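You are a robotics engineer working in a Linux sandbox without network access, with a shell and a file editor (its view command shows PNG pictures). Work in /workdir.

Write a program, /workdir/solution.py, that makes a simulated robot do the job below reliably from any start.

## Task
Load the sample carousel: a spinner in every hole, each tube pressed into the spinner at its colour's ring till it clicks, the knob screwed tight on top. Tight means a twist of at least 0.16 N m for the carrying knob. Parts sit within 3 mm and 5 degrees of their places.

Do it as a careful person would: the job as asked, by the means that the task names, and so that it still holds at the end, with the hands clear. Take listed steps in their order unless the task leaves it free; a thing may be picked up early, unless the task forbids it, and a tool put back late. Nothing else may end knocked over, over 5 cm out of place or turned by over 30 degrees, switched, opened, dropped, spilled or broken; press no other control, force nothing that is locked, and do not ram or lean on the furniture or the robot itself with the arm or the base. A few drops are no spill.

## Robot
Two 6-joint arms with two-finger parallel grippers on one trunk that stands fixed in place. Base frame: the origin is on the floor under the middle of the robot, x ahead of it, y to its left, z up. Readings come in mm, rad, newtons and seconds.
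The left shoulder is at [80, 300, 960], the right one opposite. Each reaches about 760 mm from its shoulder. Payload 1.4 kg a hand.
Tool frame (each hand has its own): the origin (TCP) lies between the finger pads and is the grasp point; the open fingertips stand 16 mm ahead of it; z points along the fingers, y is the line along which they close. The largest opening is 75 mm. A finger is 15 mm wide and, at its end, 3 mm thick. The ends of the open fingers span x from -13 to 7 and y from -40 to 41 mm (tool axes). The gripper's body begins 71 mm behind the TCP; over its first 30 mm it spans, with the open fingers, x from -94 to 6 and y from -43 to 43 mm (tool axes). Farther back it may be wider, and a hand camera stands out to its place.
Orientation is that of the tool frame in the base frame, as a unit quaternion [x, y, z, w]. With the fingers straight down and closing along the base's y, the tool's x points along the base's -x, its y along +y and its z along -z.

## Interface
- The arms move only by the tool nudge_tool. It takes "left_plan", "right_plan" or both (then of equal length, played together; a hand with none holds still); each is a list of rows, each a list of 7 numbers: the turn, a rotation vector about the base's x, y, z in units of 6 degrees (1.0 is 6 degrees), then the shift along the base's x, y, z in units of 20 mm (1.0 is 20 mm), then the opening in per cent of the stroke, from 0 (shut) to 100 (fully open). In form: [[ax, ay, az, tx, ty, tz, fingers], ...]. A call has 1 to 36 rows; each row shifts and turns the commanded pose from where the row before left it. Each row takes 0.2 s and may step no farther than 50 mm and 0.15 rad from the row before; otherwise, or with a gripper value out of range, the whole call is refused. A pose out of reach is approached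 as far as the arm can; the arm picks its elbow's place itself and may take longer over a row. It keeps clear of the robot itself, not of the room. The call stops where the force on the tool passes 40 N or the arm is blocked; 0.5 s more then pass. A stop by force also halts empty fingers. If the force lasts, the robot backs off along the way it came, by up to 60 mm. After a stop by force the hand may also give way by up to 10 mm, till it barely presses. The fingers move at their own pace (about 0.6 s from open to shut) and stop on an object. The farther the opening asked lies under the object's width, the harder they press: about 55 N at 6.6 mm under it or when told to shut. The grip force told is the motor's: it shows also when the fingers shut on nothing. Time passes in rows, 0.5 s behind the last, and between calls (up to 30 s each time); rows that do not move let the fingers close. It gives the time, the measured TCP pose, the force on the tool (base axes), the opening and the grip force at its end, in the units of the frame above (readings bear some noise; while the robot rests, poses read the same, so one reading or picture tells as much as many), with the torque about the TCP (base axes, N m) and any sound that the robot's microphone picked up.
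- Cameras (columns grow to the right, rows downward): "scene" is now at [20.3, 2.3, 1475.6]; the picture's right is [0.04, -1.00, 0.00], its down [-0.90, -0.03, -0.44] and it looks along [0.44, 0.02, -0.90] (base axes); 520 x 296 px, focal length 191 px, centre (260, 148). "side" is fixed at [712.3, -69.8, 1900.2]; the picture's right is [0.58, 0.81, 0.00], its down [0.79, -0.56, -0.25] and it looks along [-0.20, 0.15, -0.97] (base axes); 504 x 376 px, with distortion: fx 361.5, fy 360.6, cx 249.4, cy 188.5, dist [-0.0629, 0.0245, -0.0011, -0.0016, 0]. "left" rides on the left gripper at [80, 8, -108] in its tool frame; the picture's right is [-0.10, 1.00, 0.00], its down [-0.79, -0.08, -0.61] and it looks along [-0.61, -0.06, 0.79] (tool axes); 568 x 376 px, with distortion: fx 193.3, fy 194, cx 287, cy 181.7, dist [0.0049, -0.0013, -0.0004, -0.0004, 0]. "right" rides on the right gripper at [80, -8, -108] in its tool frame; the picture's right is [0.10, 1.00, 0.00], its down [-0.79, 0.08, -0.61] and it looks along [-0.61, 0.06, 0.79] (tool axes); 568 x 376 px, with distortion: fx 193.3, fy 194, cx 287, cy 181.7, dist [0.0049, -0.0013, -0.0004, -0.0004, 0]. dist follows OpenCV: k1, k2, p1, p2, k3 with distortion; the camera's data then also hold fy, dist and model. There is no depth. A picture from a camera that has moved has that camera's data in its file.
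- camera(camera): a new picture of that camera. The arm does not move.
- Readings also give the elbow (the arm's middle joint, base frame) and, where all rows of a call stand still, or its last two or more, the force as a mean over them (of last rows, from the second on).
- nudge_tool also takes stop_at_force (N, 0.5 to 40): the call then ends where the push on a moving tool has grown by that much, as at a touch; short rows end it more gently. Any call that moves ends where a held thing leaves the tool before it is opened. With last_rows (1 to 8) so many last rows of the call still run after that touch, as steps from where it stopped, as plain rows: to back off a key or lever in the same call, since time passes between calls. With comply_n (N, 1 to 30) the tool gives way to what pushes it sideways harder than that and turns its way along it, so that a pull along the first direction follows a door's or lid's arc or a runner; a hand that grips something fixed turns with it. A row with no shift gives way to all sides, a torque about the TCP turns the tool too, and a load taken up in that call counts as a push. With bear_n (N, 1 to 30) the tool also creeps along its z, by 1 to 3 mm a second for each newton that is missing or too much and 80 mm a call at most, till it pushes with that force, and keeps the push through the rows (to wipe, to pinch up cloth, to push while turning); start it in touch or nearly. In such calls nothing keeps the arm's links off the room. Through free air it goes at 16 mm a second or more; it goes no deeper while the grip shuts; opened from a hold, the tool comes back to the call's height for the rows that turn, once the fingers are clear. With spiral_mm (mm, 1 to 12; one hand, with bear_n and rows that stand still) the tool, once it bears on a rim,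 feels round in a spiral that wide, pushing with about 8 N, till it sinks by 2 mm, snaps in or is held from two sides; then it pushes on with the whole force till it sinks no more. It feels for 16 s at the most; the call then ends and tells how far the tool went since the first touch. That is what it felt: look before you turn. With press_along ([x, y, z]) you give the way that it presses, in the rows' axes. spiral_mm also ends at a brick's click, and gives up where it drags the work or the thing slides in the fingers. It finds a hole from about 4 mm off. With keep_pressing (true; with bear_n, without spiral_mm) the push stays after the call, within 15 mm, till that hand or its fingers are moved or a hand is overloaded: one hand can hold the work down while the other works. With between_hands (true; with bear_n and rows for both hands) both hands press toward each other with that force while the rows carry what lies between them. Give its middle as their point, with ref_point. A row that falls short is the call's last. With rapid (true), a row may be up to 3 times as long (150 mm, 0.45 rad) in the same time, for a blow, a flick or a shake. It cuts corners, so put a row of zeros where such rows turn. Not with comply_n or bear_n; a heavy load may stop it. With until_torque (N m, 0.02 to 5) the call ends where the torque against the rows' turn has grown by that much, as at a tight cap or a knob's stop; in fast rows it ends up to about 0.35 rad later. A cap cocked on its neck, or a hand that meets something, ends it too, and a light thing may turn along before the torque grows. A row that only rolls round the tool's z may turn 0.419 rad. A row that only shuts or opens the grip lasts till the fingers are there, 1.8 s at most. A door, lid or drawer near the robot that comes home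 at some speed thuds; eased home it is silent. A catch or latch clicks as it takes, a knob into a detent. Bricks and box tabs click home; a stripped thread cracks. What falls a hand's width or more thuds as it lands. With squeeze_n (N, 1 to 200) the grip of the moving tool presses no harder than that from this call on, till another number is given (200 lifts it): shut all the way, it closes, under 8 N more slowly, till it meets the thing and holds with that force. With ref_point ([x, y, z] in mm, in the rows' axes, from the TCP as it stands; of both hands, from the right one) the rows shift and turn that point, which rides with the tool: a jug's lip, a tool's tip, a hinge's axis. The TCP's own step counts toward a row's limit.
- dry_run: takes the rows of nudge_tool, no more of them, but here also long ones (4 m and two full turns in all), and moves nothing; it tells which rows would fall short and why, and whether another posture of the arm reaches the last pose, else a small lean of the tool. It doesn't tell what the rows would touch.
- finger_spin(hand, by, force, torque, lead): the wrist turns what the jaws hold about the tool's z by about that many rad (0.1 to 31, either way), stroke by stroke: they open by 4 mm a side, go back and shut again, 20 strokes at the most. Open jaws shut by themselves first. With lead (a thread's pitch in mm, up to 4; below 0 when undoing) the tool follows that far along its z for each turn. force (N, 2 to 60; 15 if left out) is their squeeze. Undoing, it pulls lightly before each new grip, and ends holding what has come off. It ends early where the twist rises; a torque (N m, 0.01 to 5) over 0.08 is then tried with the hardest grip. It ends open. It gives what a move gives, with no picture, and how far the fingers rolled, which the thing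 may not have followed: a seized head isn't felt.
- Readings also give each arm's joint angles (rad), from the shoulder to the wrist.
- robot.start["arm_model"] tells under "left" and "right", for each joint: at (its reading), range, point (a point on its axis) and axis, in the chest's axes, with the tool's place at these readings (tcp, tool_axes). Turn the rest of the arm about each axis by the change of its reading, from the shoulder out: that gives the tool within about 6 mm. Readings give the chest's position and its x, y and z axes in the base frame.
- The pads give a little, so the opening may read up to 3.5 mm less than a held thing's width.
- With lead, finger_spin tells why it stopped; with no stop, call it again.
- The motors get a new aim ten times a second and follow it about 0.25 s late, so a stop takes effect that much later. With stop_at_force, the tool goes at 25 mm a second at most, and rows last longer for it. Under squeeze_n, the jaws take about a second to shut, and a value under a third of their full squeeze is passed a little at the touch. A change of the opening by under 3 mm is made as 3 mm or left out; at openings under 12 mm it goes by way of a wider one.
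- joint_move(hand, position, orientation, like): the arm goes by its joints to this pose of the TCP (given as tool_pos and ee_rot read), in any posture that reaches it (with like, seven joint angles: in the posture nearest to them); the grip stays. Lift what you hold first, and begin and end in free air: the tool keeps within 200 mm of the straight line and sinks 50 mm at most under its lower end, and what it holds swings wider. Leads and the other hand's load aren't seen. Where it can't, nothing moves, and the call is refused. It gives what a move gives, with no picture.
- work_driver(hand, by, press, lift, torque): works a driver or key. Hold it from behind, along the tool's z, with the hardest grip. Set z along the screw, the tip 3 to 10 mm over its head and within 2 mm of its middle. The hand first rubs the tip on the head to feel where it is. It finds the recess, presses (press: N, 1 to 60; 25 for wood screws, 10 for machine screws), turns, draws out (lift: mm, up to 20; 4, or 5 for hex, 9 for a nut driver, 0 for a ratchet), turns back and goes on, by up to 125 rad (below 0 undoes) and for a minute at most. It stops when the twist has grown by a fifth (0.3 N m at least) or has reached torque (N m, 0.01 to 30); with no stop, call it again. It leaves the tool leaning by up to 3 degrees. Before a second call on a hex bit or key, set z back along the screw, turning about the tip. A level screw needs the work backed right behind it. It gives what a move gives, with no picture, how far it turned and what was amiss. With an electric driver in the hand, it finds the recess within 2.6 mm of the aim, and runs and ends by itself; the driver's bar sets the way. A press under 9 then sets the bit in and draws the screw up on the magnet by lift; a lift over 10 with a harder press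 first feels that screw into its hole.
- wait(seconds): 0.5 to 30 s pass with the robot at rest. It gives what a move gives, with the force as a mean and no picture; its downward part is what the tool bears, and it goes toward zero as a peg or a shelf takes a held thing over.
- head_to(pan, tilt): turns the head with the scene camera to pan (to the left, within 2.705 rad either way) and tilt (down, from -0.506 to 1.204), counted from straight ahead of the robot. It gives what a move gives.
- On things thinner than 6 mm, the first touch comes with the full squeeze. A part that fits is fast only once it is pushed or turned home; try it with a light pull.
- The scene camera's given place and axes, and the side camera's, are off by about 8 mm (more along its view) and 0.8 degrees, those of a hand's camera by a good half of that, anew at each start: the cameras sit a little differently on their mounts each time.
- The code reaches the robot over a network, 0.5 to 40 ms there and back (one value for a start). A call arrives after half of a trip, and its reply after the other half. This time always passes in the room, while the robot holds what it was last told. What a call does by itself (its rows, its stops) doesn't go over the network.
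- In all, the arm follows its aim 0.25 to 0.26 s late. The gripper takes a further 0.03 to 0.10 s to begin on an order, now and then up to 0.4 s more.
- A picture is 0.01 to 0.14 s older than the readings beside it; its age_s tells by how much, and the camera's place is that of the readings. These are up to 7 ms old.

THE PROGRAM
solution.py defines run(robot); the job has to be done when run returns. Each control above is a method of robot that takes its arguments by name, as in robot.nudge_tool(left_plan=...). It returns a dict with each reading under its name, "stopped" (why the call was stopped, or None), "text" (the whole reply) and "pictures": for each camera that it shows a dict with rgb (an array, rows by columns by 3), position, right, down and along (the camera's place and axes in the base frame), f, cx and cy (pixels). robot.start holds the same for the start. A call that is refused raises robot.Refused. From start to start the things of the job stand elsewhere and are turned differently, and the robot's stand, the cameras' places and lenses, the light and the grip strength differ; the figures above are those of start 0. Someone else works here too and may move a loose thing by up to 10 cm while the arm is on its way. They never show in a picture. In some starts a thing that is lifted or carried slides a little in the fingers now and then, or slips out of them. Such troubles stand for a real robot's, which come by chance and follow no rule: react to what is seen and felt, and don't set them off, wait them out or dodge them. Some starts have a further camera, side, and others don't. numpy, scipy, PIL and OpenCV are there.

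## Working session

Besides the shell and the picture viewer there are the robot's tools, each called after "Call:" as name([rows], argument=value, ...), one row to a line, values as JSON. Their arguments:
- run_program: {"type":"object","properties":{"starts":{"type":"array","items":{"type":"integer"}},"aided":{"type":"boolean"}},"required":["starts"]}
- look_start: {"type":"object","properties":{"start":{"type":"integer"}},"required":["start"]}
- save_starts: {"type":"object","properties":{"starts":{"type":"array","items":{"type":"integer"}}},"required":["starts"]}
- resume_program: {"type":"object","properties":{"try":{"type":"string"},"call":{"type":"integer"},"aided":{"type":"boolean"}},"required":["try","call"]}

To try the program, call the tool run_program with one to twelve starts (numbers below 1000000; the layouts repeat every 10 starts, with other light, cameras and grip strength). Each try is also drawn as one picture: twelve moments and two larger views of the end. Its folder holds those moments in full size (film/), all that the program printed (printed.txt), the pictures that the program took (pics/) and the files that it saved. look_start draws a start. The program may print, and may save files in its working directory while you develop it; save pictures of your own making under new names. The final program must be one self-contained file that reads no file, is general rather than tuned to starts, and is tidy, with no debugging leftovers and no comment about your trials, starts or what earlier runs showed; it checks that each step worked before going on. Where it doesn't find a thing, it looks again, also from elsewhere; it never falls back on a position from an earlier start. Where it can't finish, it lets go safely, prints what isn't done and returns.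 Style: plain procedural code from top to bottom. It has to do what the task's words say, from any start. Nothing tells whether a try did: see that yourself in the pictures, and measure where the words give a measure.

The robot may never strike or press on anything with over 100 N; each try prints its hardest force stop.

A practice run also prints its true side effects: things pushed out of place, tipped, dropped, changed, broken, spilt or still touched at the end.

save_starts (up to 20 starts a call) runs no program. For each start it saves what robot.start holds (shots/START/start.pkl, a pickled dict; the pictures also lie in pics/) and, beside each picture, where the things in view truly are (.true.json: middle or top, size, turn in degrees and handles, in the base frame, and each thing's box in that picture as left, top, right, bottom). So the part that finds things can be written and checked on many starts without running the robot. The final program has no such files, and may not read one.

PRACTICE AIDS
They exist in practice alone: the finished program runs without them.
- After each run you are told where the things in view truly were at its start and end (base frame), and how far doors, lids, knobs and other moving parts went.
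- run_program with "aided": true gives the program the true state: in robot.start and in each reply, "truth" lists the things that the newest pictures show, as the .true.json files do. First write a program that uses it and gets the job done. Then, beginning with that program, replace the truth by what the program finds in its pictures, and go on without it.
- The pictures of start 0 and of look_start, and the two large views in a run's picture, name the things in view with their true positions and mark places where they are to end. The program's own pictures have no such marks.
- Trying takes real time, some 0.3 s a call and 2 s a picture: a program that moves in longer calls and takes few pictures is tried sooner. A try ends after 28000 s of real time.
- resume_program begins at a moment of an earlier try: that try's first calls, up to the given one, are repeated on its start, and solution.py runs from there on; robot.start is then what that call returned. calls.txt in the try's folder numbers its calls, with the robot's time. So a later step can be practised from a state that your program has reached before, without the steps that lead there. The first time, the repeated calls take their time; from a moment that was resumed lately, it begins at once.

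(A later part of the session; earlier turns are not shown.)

View /workdir/runs/031_start100/film.png

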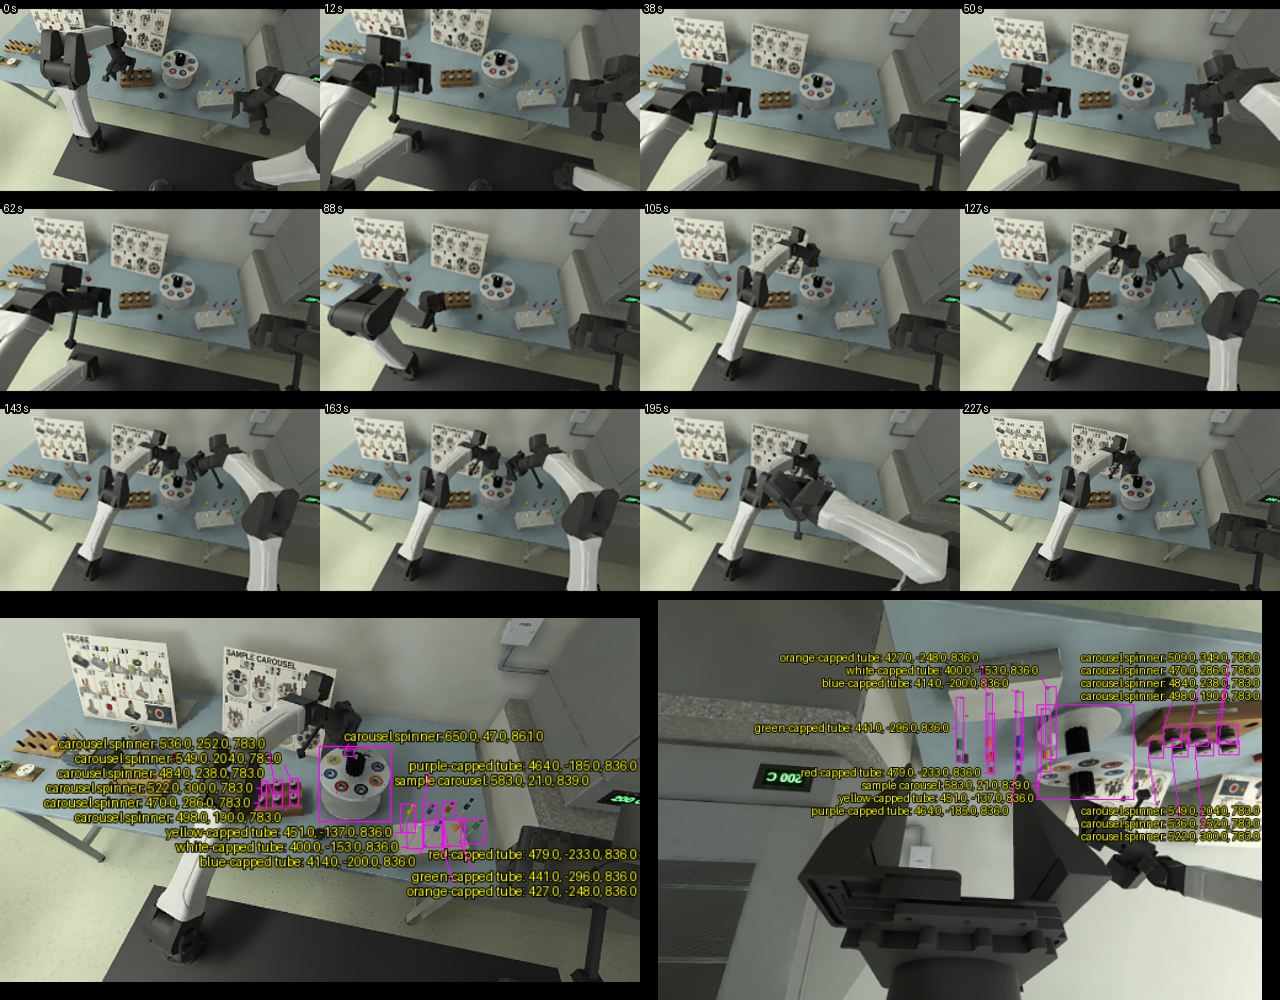

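```bash
cd /workdir && grep -v -E "follow|hidden|^  |^Traceback|^$|^[A-Za-z]" runs/031_start104/log.txt | sed -E 's/ [0-9]+s\]/]/; s/ +/ /g' | cut -c1-150 | head -70; grep -A22 "SETBACK" runs/031_start104/log.txt | grep -E "SETBACK|line [0-9]+, in" | sed 's/.*, in //; s/.*SETBACK/\nSB/' | tr '\n' ' ' | cut -c1-900
```

```text
[2] look left left:0.87/169 ROOTS 
[4] look right right:1.00/176 ROOTS 
[10] overview scene carousel [ 0.8 610.28 34.02 2.67 0.21 434.28 254.02 0.94]
[10] overview scene spinner rack [ 0.81 514.28 310.02 1.94 0.22 530.28 242.02 1.83]
[10] overview scene tube rack [ 0.72 486.28 -265.98 1.62 0.43 506.28 302.02 1.94]
[10] overview scene knob [ 0.89 458.28 -25.98 0. 0.59 642.28 18.02 0. ]
[11] look left left:0.98/170 ROOTS 
[12] look right right:1.00/176 ROOTS 
[12] view left az -30.00 dist 270.00 q [25.49 39.85 48.42 59.81 87.61 -3.83]
[14] recognise left carousel [ 0.76 618.28 118.02 2.72] shares [0.91 0.91 0.91] of 352.00
[14] view left az 30.00 dist 270.00 q [ 37.97 40.42 61.84 51.73 134.77 59.11]
[16] recognise left carousel [ 0.84 624.88 123.08 2.67] shares [0.78 0.78 0.79] of 410.00
[17] view right az 40.00 dist 270.00 q [36.62 36.17 74.14 17.73 87.34 -2.08]
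[19] recognise right carousel [ 0.39 659.6 160.41 2.67] shares [0.22 0.85 0.22] of 423.00
[19] view right az -10.00 dist 320.00 q [11.61 2.29 92.86 60.97 96.28 19.74]
[21] recognise right tube rack [ 0.13 482.28 -265.98 1.57] shares [0.82 0.82 0.82] of 94.00
[21] recognise right tube rack [ 0.03 510.28 -205.98 0.31] shares [0.09 0.04 0.09] of 90.00
[21] view right az 60.00 dist 320.00 q [-20.44 16.42 81.58 63.16 60.13 -59.74]
[23] recognise right tube rack [ 0.07 474.28 -273.98 1.88] shares [0.19 0.15 0.13] of 97.00
[23] recognise right tube rack [ 0.05 526.28 -325.98 0. ] shares [0.13 0.13 0.12] of 97.00
[23] recognise right tube rack [ 0.01 622.28 -349.98 0.89] shares [0.05 0.05 0.05] of 88.00
[23] view right az 20.00 dist 320.00 q [ -0.17 1.27 93.95 60.81 80.95 -19.23]
[25] recognise right tube rack [ 0.13 478.28 -261.98 1.62] shares [0.8 0.81 0.8 ] of 94.00
[25] recognise right tube rack [ 0. 518.28 -301.98 0.16] shares [0.14 0.14 0.17] of 90.00
[25] view right az -60.00 dist 320.00 q [ 30.36 28.65 63.85 73.79 118.9 69.88]
[27] recognise right tube rack [ 0.11 482.28 -253.98 1.68] shares [0.13 0.26 0.28] of 92.00
[27] recognise right tube rack [ 0.03 438.28 -201.98 0. ] shares [0.19 0.2 0.17] of 59.00
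[27] recognise right tube rack [ 0.02 518.28 -197.98 0.1 ] shares [0.09 0.12 0.09] of 89.00
[27] view right az -30.00 dist 320.00 q [ 21.26 12.34 81.07 64.77 100.48 31.66]
[29] recognise right tube rack [ 0.11 478.28 -265.98 1.41] shares [0.2 0.17 0.19] of 94.00
[29] recognise right tube rack [ 0.03 534.28 -221.98 3.04] shares [0.15 0.18 0.16] of 91.00
[29] view right az 40.00 dist 320.00 q [ -6.84 7.51 86.6 67.3 72.52 -45.11]
[31] recognise right tube rack [ 0.08 490.28 -265.98 1.47] shares [0.27 0.28 0.3 ] of 93.00
[31] view right az 80.00 dist 320.00 q [-26.3 37.46 58.17 68.01 48.17 -70.42]
[32] TEXT nudge_tool stopped in row 14 (right hand): the arm was blocked; the commanded pose is now the measured one ['the right forearm leant on some
[33] TEXT joint_move None ['stops so far: 1']
[34] TEXT nudge_tool None ['stops so far: 1']
[34] view left az 20.00 dist 270.00 q [ 8.04 3.44 105.26 42.04 102.11 26.71]
[35] TEXT nudge_tool None ['stops so far: 1']
[36] recognise left tube rack [ 0.42 498.28 314.02 1.94] shares [0.09 0.09 0.08] of 77.00
[36] recognise left tube rack [ 0.19 518.28 270.02 1.94] shares [0.05 0.05 0.06] of 96.00
[36] recognise left tube rack [ 0.18 522.28 370.02 0.16] shares [0.07 0.09 0.06] of 87.00
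[36] view left az -50.00 dist 320.00 q [-23.4 15.6 82.16 71.25 56.99 -68.13]
[37] TEXT nudge_tool None ['stops so far: 1']
[38] recognise left tube rack [ 0.36 490.28 338.02 1.94] shares [0.14 0.16 0.16] of 58.00
[38] recognise left tube rack [ 0.31 470.28 378.02 1.99] shares [0.19 0.19 0.19] of 47.00
[38] recognise left tube rack [ 0.28 454.28 418.02 2.46] shares [0.06 0.06 0.06] of 34.00
[38] view left az -20.00 dist 320.00 q [ -7.6 8.65 85.33 65.64 77.6 -23.43]
[39] TEXT nudge_tool None ['stops so far: 1']
[40] recognise left tube rack [ 0.45 494.28 326.02 1.94] shares [0.29 0.3 0.32] of 74.00
[40] recognise left tube rack [ 0.2 446.28 382.02 0.1 ] shares [0.04 0. 0. ] of 45.00
[40] recognise left tube rack [ 0.18 618.28 202.02 2.62] shares [0.11 0.08 0.08] of 37.00
[41] TEXT nudge_tool None ['stops so far: 1']
[41] view right az 10.00 dist 550.00 q [ 0.54 36.21 59.93 28.74 80.78 -6.19]
[42] TEXT nudge_tool None ['stops so far: 1']
[43] recognise right tube rack [ 0.1 994.28 -145.98 1.47] shares [0.19 0.19 0.19] of 62.00
[43] recognise right tube rack [ 0.03 994.28 -353.98 1.57] shares [0.2 0.2 0.2] of 65.00
[43] view right az -10.00 dist 550.00 q [ 21.26 37. 59.87 19.8 115.87 14.87]
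[44] TEXT nudge_tool None ['stops so far: 1']
[45] recognise right tube rack [ 0.1 990.28 -109.98 1.57] shares [0.31 0.31 0.31] of 61.00
[45] recognise right tube rack [ 0.07 990.28 -213.98 1.57] shares [0.32 0.32 0.32] of 59.00
[45] recognise right tube rack [ 0.07 986.28 -317.98 1.47] shares [0.14 0.14 0.14] of 58.00
[45] view right az 10.00 dist 550.00 q [ 0.53 36.22 59.93 28.76 80.78 -6.19]
[46] TEXT nudge_tool None ['stops so far: 1']
[47] recognise right tube rack [ 0.11 994.28 -153.98 1.68] shares [0.2 0.16 0.18] of 61.00
[47] recognise right tube rack [ 0.03 994.28 -353.98 1.57] shares [0.25 0.25 0.25] of 65.00
[47] SETBACK survey () the tube rack was not found 
<run_path>.Setback: the tube rack was not found
[48] TEXT nudge_tool None ['stops so far: 1']
[49] TEXT head_to None ['stops so far: 1']
 SB survey () the tube rack was not found  persist survey confirm  SB survey () the tube rack was not found  persist survey confirm  SB survey () the tube rack was not found  persist survey confirm  SB survey () the tube rack was not found  persist survey confirm  SB survey () no free way for the right arm  persist survey confirm fold travel  SB survey () no free way for the right arm  persist survey overview fold travel  SB survey () no free way for the right arm  persist survey overview fold travel  SB survey () no free way for the right arm  persist survey overview fold travel run persist survey  SB fold ('right',) no free way for the right arm  persist fold travel  SB fold ('right',) no free way for the right arm  persist fold travel  SB fold ('right',) no free way for the right arm  persist fold travel  SB fold ('right',) no free way for the right arm  persist fold travel  SB fold (
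```

View /workdir/runs/031_start104/film.png

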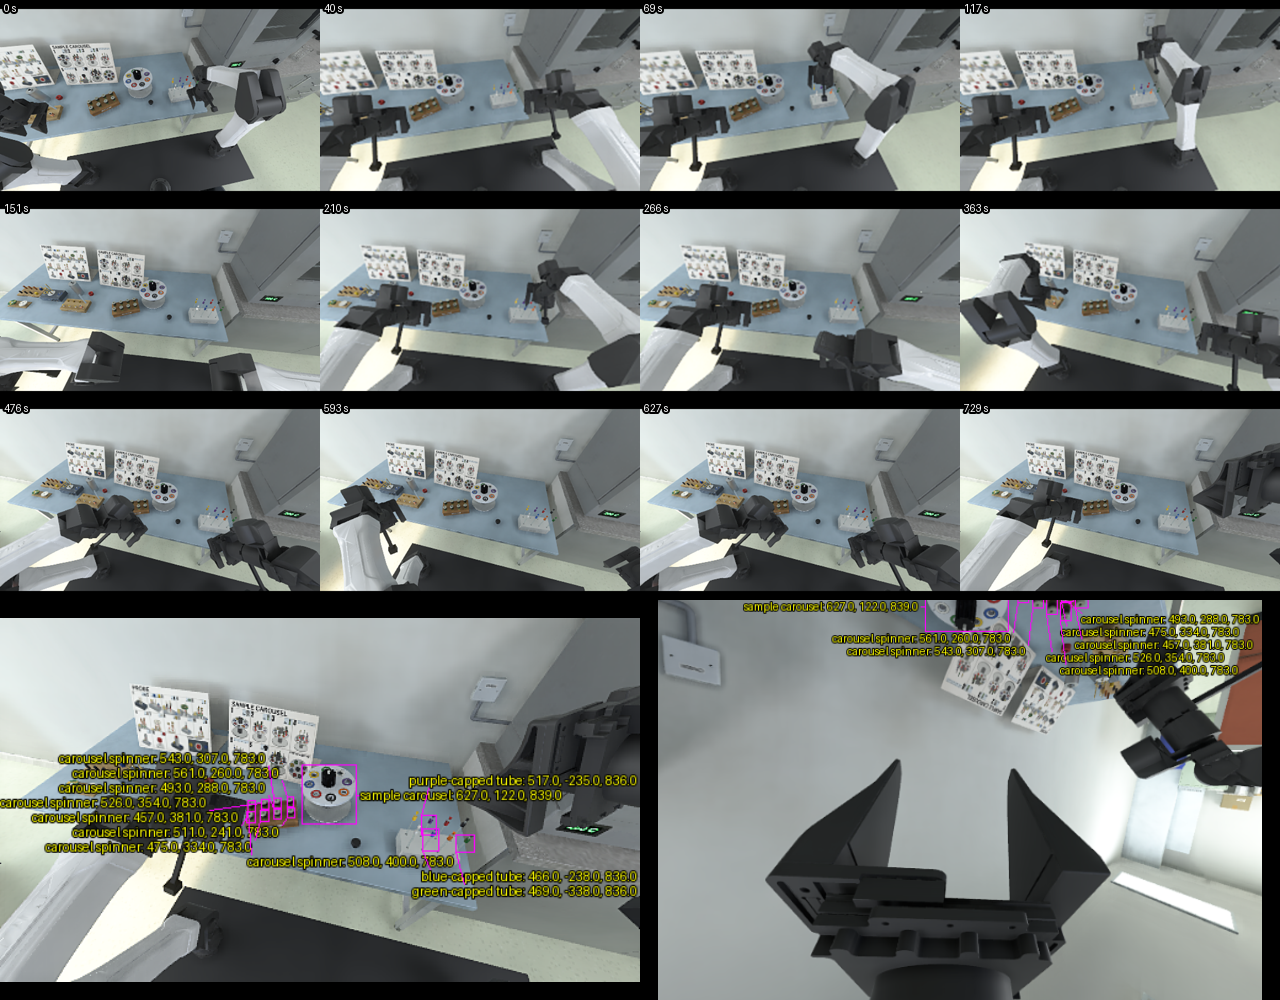

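```bash
cd /workdir && wc -l src/*.py && cat src/p6_look.py
```

```text
    55 src/devhooks.py
   230 src/p1_base.py
   188 src/p2_model.py
   394 src/p3_vision.py
   286 src/p4_motion.py
    83 src/p5_search.py
   347 src/p6_look.py
   498 src/p7_handle.py
   153 src/p8_knob.py
   147 src/p8m_fallen.py
   163 src/p9_run.py
  2544 total


# ---------------------------------------------------------------- looking

def photograph(s, camera):
    picture = s.robot.camera(camera=camera)["pictures"][camera]
    snapshot(s, camera)  #DEV
    return picture


def shown(result, names):
    """The share of the bodies' expected edges that a fit found, and how many it expected."""
    shares, counts = np.array([result.get(name, (0, 0)) for name in names], float).T
    return shares @ counts / max(counts.sum(), 1), counts.sum()


def absent(s, result, root):
    share, count = shown(result, carried_by(s, root))
    return share < 0.25 and count > 45


def look(s, hand, names=None):
    """Refine the estimate by a hand's picture; tells for each body how much of it was seen.

    A stand, or a part on the bench, that fails to show where it should is left out, and doubted
    unless it is an empty rack.
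    """
    picture, names = photograph(s, hand), sorted(bodies(s)) if names is None else names
    before = s.x.copy(), s.cov.copy()
    result = fit_picture(s, hand, picture, names)
    roots = {root: shown(result, carried_by(s, root)) for root in {root_of(s, n) for n in names} - set(HANDS)}
    missing = {root for root in roots if absent(s, result, root)}
    s.doubted |= {root for root in missing if root not in BLOCKS or carried_by(s, root) != [root]}
    s.doubted -= {root for root, (share, count) in roots.items() if share > 0.5 and count > 45}
    if missing:
        s.x, s.cov = before
        result.update(fit_picture(s, hand, picture, [name for name in names if root_of(s, name) not in missing]))
    for name in TUBES:
        if name in s.parts and s.parts[name].on in HANDS:
            result["glass"] = 1.0, fit_glass(s, hand, picture, name)
    note("look", hand, brief(result), "ROOTS", brief(roots), "MISSING %s" % missing if missing else "")  #DEV
    return result


def expect(s, hand, name):
    """Look, and make sure that a body, or the stand that carries it, has not been moved."""
    root, result = root_of(s, name), look(s, hand)
    if absent(s, result, root):
        s.doubted.add(root)
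        raise Setback(f"the {root} is not where it was")
    return result


def viewpoints(arm, target, distances, dips, earlier):
    """Postures in which an arm's camera faces a target, with costs that favour other sides than the earlier ones."""
    azimuth, distance, dip, aside, lower = combinations(
        np.arange(-180, 180, 10) * DEG, distances, dips, [-0.55, -0.3, 0, 0.3, 0.55], [-0.15, 0, 0.2])
    eye = target - distance[:, None] * (np.cos(dip)[:, None] * level(azimuth) - np.outer(np.sin(dip), UP))
    rot = tool_axes(azimuth + aside, 70 * DEG - dip + lower)
    q = inverse(arm, eye - rot @ arm.eye, rot)
    room, alike = room_of(arm, q), np.cos(np.subtract.outer(azimuth, earlier))
    cost = (3 * np.log(distance) + effort(arm.q, q) / 1500 + 0.7 * np.abs(aside) + np.abs(lower)
            + 2 * np.abs(dip - dips[0]) + 3 * np.maximum(0.4 - room, 0)
            + 4 * (alike ** 2).max(1, initial=0) + 3 * (alike > 0.98).sum(1))
    ok = room > 0.12
    return SimpleNamespace(q=q[ok], eye=eye[ok], rot=rot[ok], azimuth=azimuth[ok], cost=cost[ok])


def clearest(s, hand, views, sights, busy, ignore):
    """Which of the views is free and shows the most of the sights at the least cost."""
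    arm, order = s.arms[hand], np.argsort(views.cost)[:6000]
    balls, things = hand_balls(s, hand, OPEN, True), obstacles(s, hand)
    scene, own = draw_scene(s, {}, sorted(bodies(s) - set(ignore)), [other(hand)]), draw_scene(s, {}, [], [hand])
    tcp, axes = true_tool(s, hand)[:2]
    eye, best = tcp + axes @ arm.eye, (np.inf, None)
    for batch in np.array_split(order, len(order) // 80 + 1):
        if not len(batch) or views.cost[batch[0]] > best[0]:
            break
        batch = batch[clearance(s, hand, views.q[batch], balls, things) > 25]
        for k in batch[arm_gap(s, hand, views.q[batch], busy) > 22] if len(batch) else []:
            rays = (sights - views.eye[k]) @ views.rot[k]
            depth = np.minimum(cast(scene, views.eye[k], sights)[0], cast(own, eye, eye + rays @ axes.T)[0])
            seen = rays @ arm.eye_axes
            beyond = (np.abs(seen[:, :2]) > 0.85 * arm.half_view * seen[:, 2:]).any(1)
            best = min(best, (views.cost[k] + 10 * np.mean(beyond | (depth < length_of(rays) - 6)), k))
    note("hidden", best[1] is not None and (best[0] - views.cost[best[1]]) / 10)  #DEV
    return best[1]


def take_view(s, hand, target, sights, distances, dips, earlier=(), busy=None, ignore=()):
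    """Bring a hand's camera to where it sees the sights round a target; gives the bearing along which it looks.

    busy lists postures of the other arm that have to stay free, and ignore the bodies that may hide the sights.
    """
    arm = s.arms[hand]
    set_fingers(s, hand, OPEN)
    views = viewpoints(arm, target, distances, np.array(dips) * DEG, earlier)
    for _ in range(5):
        k = clearest(s, hand, views, sights, busy, ignore)
        if k is None:
            break
        goal = joints_for(s, hand, views.eye[k] - views.rot[k] @ arm.eye, views.rot[k])
        note("view", hand, "az", views.azimuth[k] / DEG, "dist", length_of(views.eye[k] - target), "q", goal / DEG)  #DEV
        if route(s, hand, goal) is not None:
            travel(s, hand, goal)
            return views.azimuth[k]
        views.cost += 10 * (effort(views.q[k], views.q) < 200)
    raise Setback(f"no place for the {hand} camera")


def nearest_yaw(s, name, yaw):
    """Of the turns at which a body's shape looks as it does at yaw, the one nearest to its estimate."""
    period, known = len(SOUGHT[kind_of(name)][2]) * 9 * DEG, yaw_of(s, name) if name in STANDS else 0
    return known + (yaw - known + period / 2) % period - period / 2


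def adopt(s, hand, picture, name, place):
    """Move the estimate so that a body lies where a search of a hand's picture found it."""
    height, radius, yaws = SOUGHT[kind_of(name)]
    origin, yaw = point_on(s, name), nearest_yaw(s, name, place[3])
    marks = np.repeat(level(np.arange(4) * np.pi / 2) * radius * (len(yaws) > 1) + height * UP, 2, 0)
    seen = project(hand_lens(s, hand, picture), [*place[1:3], origin[2]] + marks @ turn(yaw * UP).T)
    mean, firmness = s.x.copy(), np.linalg.inv(s.cov)
    for _ in range(3):
        known = {}
        lens = hand_lens(s, hand, picture, known)
        origin, rot, _ = pose(s, name, known)
        edges = SimpleNamespace(points=origin + marks @ rot.T, across=np.tile(lens.axes.T[:2], (4, 1)),
                                tangents=np.tile(lens.axes.T[1::-1], (4, 1)),
                                owners=np.array([name] * 8), guess=np.zeros(8))
        linearise(lens, edges)
        offsets = ((seen - edges.pixels) * edges.normals).sum(1)
        information, _ = solve_edges(s, mean, firmness, body_maps(s, hand, lens, [name], known), edges,
                                     offsets, np.full(8, 0.1), [1e4])
    s.cov = np.linalg.inv(information)


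def recognise(s, hand, picture, name):
    """Search a hand's picture for a body near its estimate, and keep the find if its edges fit.

    The fit begins from several pitches of the camera, as a single view tells that poorly.
    """
    names, lens = carried_by(s, name), hand_lens(s, hand, picture)
    pitch = unit(np.cross(lens.axes[:, 2], UP)) @ lens.twist[:3]
    for place in search(s, lens, picture, name, point_on(s, name), 140)[:3]:
        found, fits = copy_of(s), []
        adopt(found, hand, picture, name, place)
        for spreads in (0, -2.5, 2.5):
            trial, offset = copy_of(found), spreads * found.cov @ pitch / np.sqrt(pitch @ found.cov @ pitch)
            fits.append((*shown(fit_picture(trial, hand, picture, names, (6, 4, 3, 2, 1.5), offset), names), trial))
        share, count, trial = max(fits, key=lambda fit: fit[0])
        note("recognise", hand, name, np.array(place), "shares", np.array([fit[0] for fit in fits]), "of", count)  #DEV
        if place[0] > 0.3 and share > 0.5 and count > 20:
            s.x, s.cov = trial.x, trial.cov
            return True
    return False


def top_points(s, name):
    height, radius, _ = SOUGHT[kind_of(name)]
    origin, rot, _ = pose(s, name)
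    points = level(np.arange(8) * np.pi / 4) * radius * [1, 1 if name == "carousel" else 0.5, 0] + (height + 8) * UP
    if name == "tube rack":
        points = np.vstack([points, 0.7 * points * [1, 1, 0] + (RACK_FLOOR + COLLAR_TOP) * UP])
    return origin + points @ rot.T


def inspect(s, hand, name, earlier):
    """Look at a body from above, from a side not among the earlier ones; gives the picture if it is there."""
    sights = top_points(s, name)
    earlier.append(take_view(s, hand, sights.mean(0), sights, [270, 320, 380, 450, 550], [48, 38, 28, 18],
                             earlier, ignore=carried_by(s, name)))
    picture = photograph(s, hand)
    return picture if recognise(s, hand, picture, name) else None


def in_sight(s, name):
    """Whether either hand's camera shows a part where it is thought to be."""
    seen = [shown(look(s, hand), [name]) for hand in HANDS]
    note("SEATED", name, np.array(seen).ravel(), s.x[s.index[name]] / [1, 1, 1, DEG, DEG])  #DEV
    return any(share > 0.4 and share * count > 14 for share, count in seen)


def seen_from_around(s, name):
    """Whether a part shows where it is thought to be, from where the cameras are or from two more sides."""
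    earlier = []
    while not in_sight(s, name):
        if len(earlier) == 2:
            return False
        top = point_on(s, name, max(high for _, high, _ in CYLINDERS_FOR_CLEARANCE[kind_of(name)]) - 15)
        hand = nearer_hand(s, top)
        fold(s, other(hand))
        earlier.append(take_view(s, hand, top, top + np.outer([-12, 0, 12], UP), [190, 225, 270, 320, 390],
                                 [22, 14, 30, 38, 46], earlier, ignore=[name]))
    return True


def nearer_hand(s, point):
    return min(HANDS, key=lambda hand: length_of(point - s.arms[hand].points[1]))


def folded(swing):
    """The posture of an arm drawn in beside the trunk, turned outward by swing."""
    return np.array([-swing, -0.7, 2.15, 1.05, np.pi / 2, 0])


def fold(s, hand, swing=0.0, busy=()):
    """Fold an arm, turned as much farther out as the other arm needs, now and in its busy postures."""
    goals = np.array([folded(swing + more) for more in (0, 0.4, 0.8, 1.2, 1.6)])
    gaps = arm_gap(s, hand, goals, [s.arms[other(hand)].q, *busy])
    goal = goals[np.argmax(np.minimum(gaps, 25))]
    if effort(s.arms[hand].q, goal) > 30:
        travel(s, hand, goal)


def make_room(s, hand, postures):
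    """Fold the other arm away if it stands near any of these postures of a hand."""
    if arm_gap(s, hand, postures).min() < 20:
        fold(s, other(hand), busy=postures)


def go_first(s, hand, goal):
    """Travel to a posture; the other arm gives way."""
    way = np.linspace(s.arms[hand].q, goal, 5)[1:]
    make_room(s, hand, way)
    if route(s, hand, goal) is None:
        fold(s, other(hand), 0.4, way)
    travel(s, hand, goal)


def turn_head(s, point):
    off = point - s.head
    tilt = min(np.arctan2(-off[2], length_of(off[:2])), 1.2)
    take_readings(s, s.robot.head_to(pan=float(bearing(off)), tilt=float(tilt)))


# ---------------------------------------------------------------- the survey

FAIR_SCORE = {"carousel": 0.55, "spinner rack": 0.6, "tube rack": 0.52, "knob": 0.7}


def ranked(s, name, places):
    """The distinct ones among a body's places, best first; one that has just been checked in vain counts for less."""
    failed = [xy for key, xy in s.tried if key == ("sought", name)]
    places = sorted(((score - 0.25 * sum(length_of(xy - place[:2]) < 40 for xy in failed), *place)
                     for score, *place in places), reverse=True)
    return [a for k, a in enumerate(places) if all(length_of(np.subtract(a, b)[1:3]) > 40 for b in places[:k])]


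def overview(s, names):
    """Places where each of these bodies seems to be, seen by the head and then by the hands, with the arms folded."""
    found, places, unsure = {name: [] for name in names}, {}, names
    for swing in (0.0, 0.9, 1.7, -0.7):
        for hand in HANDS:
            fold(s, hand, swing)
        turn_head(s, s.middle)
        for camera in ("scene", *HANDS):
            picture = photograph(s, camera)
            lens = hand_lens(s, camera, picture) if camera in HANDS else lens_of(picture)
            for name in unsure:
                found[name] += search(s, lens, picture, name, s.middle, 500)
                places[name] = ranked(s, name, found[name])
                note("overview", camera, name, np.array(places[name][:2]).ravel())  #DEV
            unsure = [name for name in names if not places[name] or places[name][0][0] < FAIR_SCORE[kind_of(name)]]
            if not unsure:
                return places
    return places


def confirm(s, name, places):
    """Check the places of a body with a hand's camera till it is found; gives two views of it."""
    for score, x, y, yaw in places[:3]:
        put(s, name, [x, y], nearest_yaw(s, name, yaw))
        hand, earlier, views = nearer_hand(s, point_on(s, name)), [], []
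        fold(s, other(hand))
        with suppress(Setback):
            for _ in range(7 if score > 0.9 * FAIR_SCORE[kind_of(name)] else 3):
                picture = inspect(s, hand, name, earlier)
                if picture:
                    views.append((copy_of(s), hand, picture))
                if len(views) == 2:
                    return views
        s.tried.append((("sought", name), np.array([x, y])))
    raise Setback(f"the {name} was not found")


def collar_misfit(s, hand, picture, name, doubt):
    """How unlike each colour a tube's collar looks, within doubt of its estimate, and how much of it shows."""
    lens, centre = hand_lens(s, hand, picture), point_on(s, name, COLLAR_FOOT + 8)
    points = centre + np.column_stack(combinations(*[np.linspace(-doubt, doubt, 5)] * 2, [-2, 2]))
    pixels, depth = project(lens, points), cast(draw_scene(s, {}), lens.at, points)[0]
    clear = in_picture(lens, pixels) & (depth > length_of(points - lens.at) - 20)
    shades = features(np.multiply.outer([0.5, 0.62, 0.78, 1.0], np.array(list(COLOURS.values()), float)))
    seen = features(sample(picture["rgb"].astype(np.float32), pixels[None])[0])
    return np.percentile(length_of(seen[:, None, None] - shades).min(1), 15, axis=0), clear.mean()


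def rack_tube(s, name, slot):
    seat_part(s, name, "tube rack", [*SLOTS[slot], RACK_FLOOR + 30], [0.4, 0.4, 0.1, 0.016, 0.016], pivot=30, slot=slot)


def sort_tubes(s, views):
    """Tell by their collars' colours which tube stands in which slot of the rack."""
    misfit = np.zeros((8, 8))
    for view, hand, picture in views:
        for slot, name in enumerate(TUBES):
            rack_tube(view, name, slot)
        for slot, name in enumerate(TUBES):
            unlike, clear = collar_misfit(view, hand, picture, name, 6)
            misfit[slot] += clear ** 3 * unlike
    for slot, colour in zip(*linear_sum_assignment(misfit)):
        rack_tube(s, TUBES[colour], slot)
        note("slot", slot, TUBES[colour], misfit[slot, colour], np.sort(misfit[slot])[:3])  #DEV


def lift_hands(s):
    """Raise the hands over whatever may stand on the bench, and see where their fingers are."""
    for hand, arm in s.arms.items():
        follow(s, hand, between(arm.q, arm.q - [0, 0.4, 0, 0, 0, 0], 25), free=False)
        look(s, hand, [hand])
    s.middle = 540 * level(np.array(s.now["head pan, tilt"][0])) + BENCH_Z * UP


def survey(s):
    """Find the carousel, the racks with their parts, and the knob."""
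    s.parts = {name: part for name, part in s.parts.items() if name not in TUBES}
    for name, slot in zip(SPINNERS, SLOTS):
        seat_part(s, name, "spinner rack", [*slot, RACK_FLOOR + 20], [0.4, 0.4, 0.1, 0.01, 0.01], pivot=20)
    places = overview(s, STANDS + ("knob",))
    for name, found in places.items():
        if not found:
            raise Setback(f"the {name} was not found")
        put(s, name, found[0][1:3], found[0][3])
    s.middle = point_on(s, "carousel")
    back = unit(np.cross(point_on(s, "spinner rack") - point_on(s, "tube rack"), UP))
    back *= np.sign(back @ s.middle)
    s.walls = [[*-back, back @ s.middle + 150]]
    for hand in HANDS:
        look(s, hand, [hand])
    confirm(s, "carousel", places["carousel"])
    hand, earlier = other(nearer_hand(s, s.middle)), []
    fold(s, other(hand))
    any(inspect(s, hand, "carousel", earlier) for _ in range(3))
    sort_tubes(s, confirm(s, "tube rack", places["tube rack"]))
    look(s, nearer_hand(s, point_on(s, "tube rack")))
    for name in ("spinner rack", "knob"):
        confirm(s, name, places[name])
```

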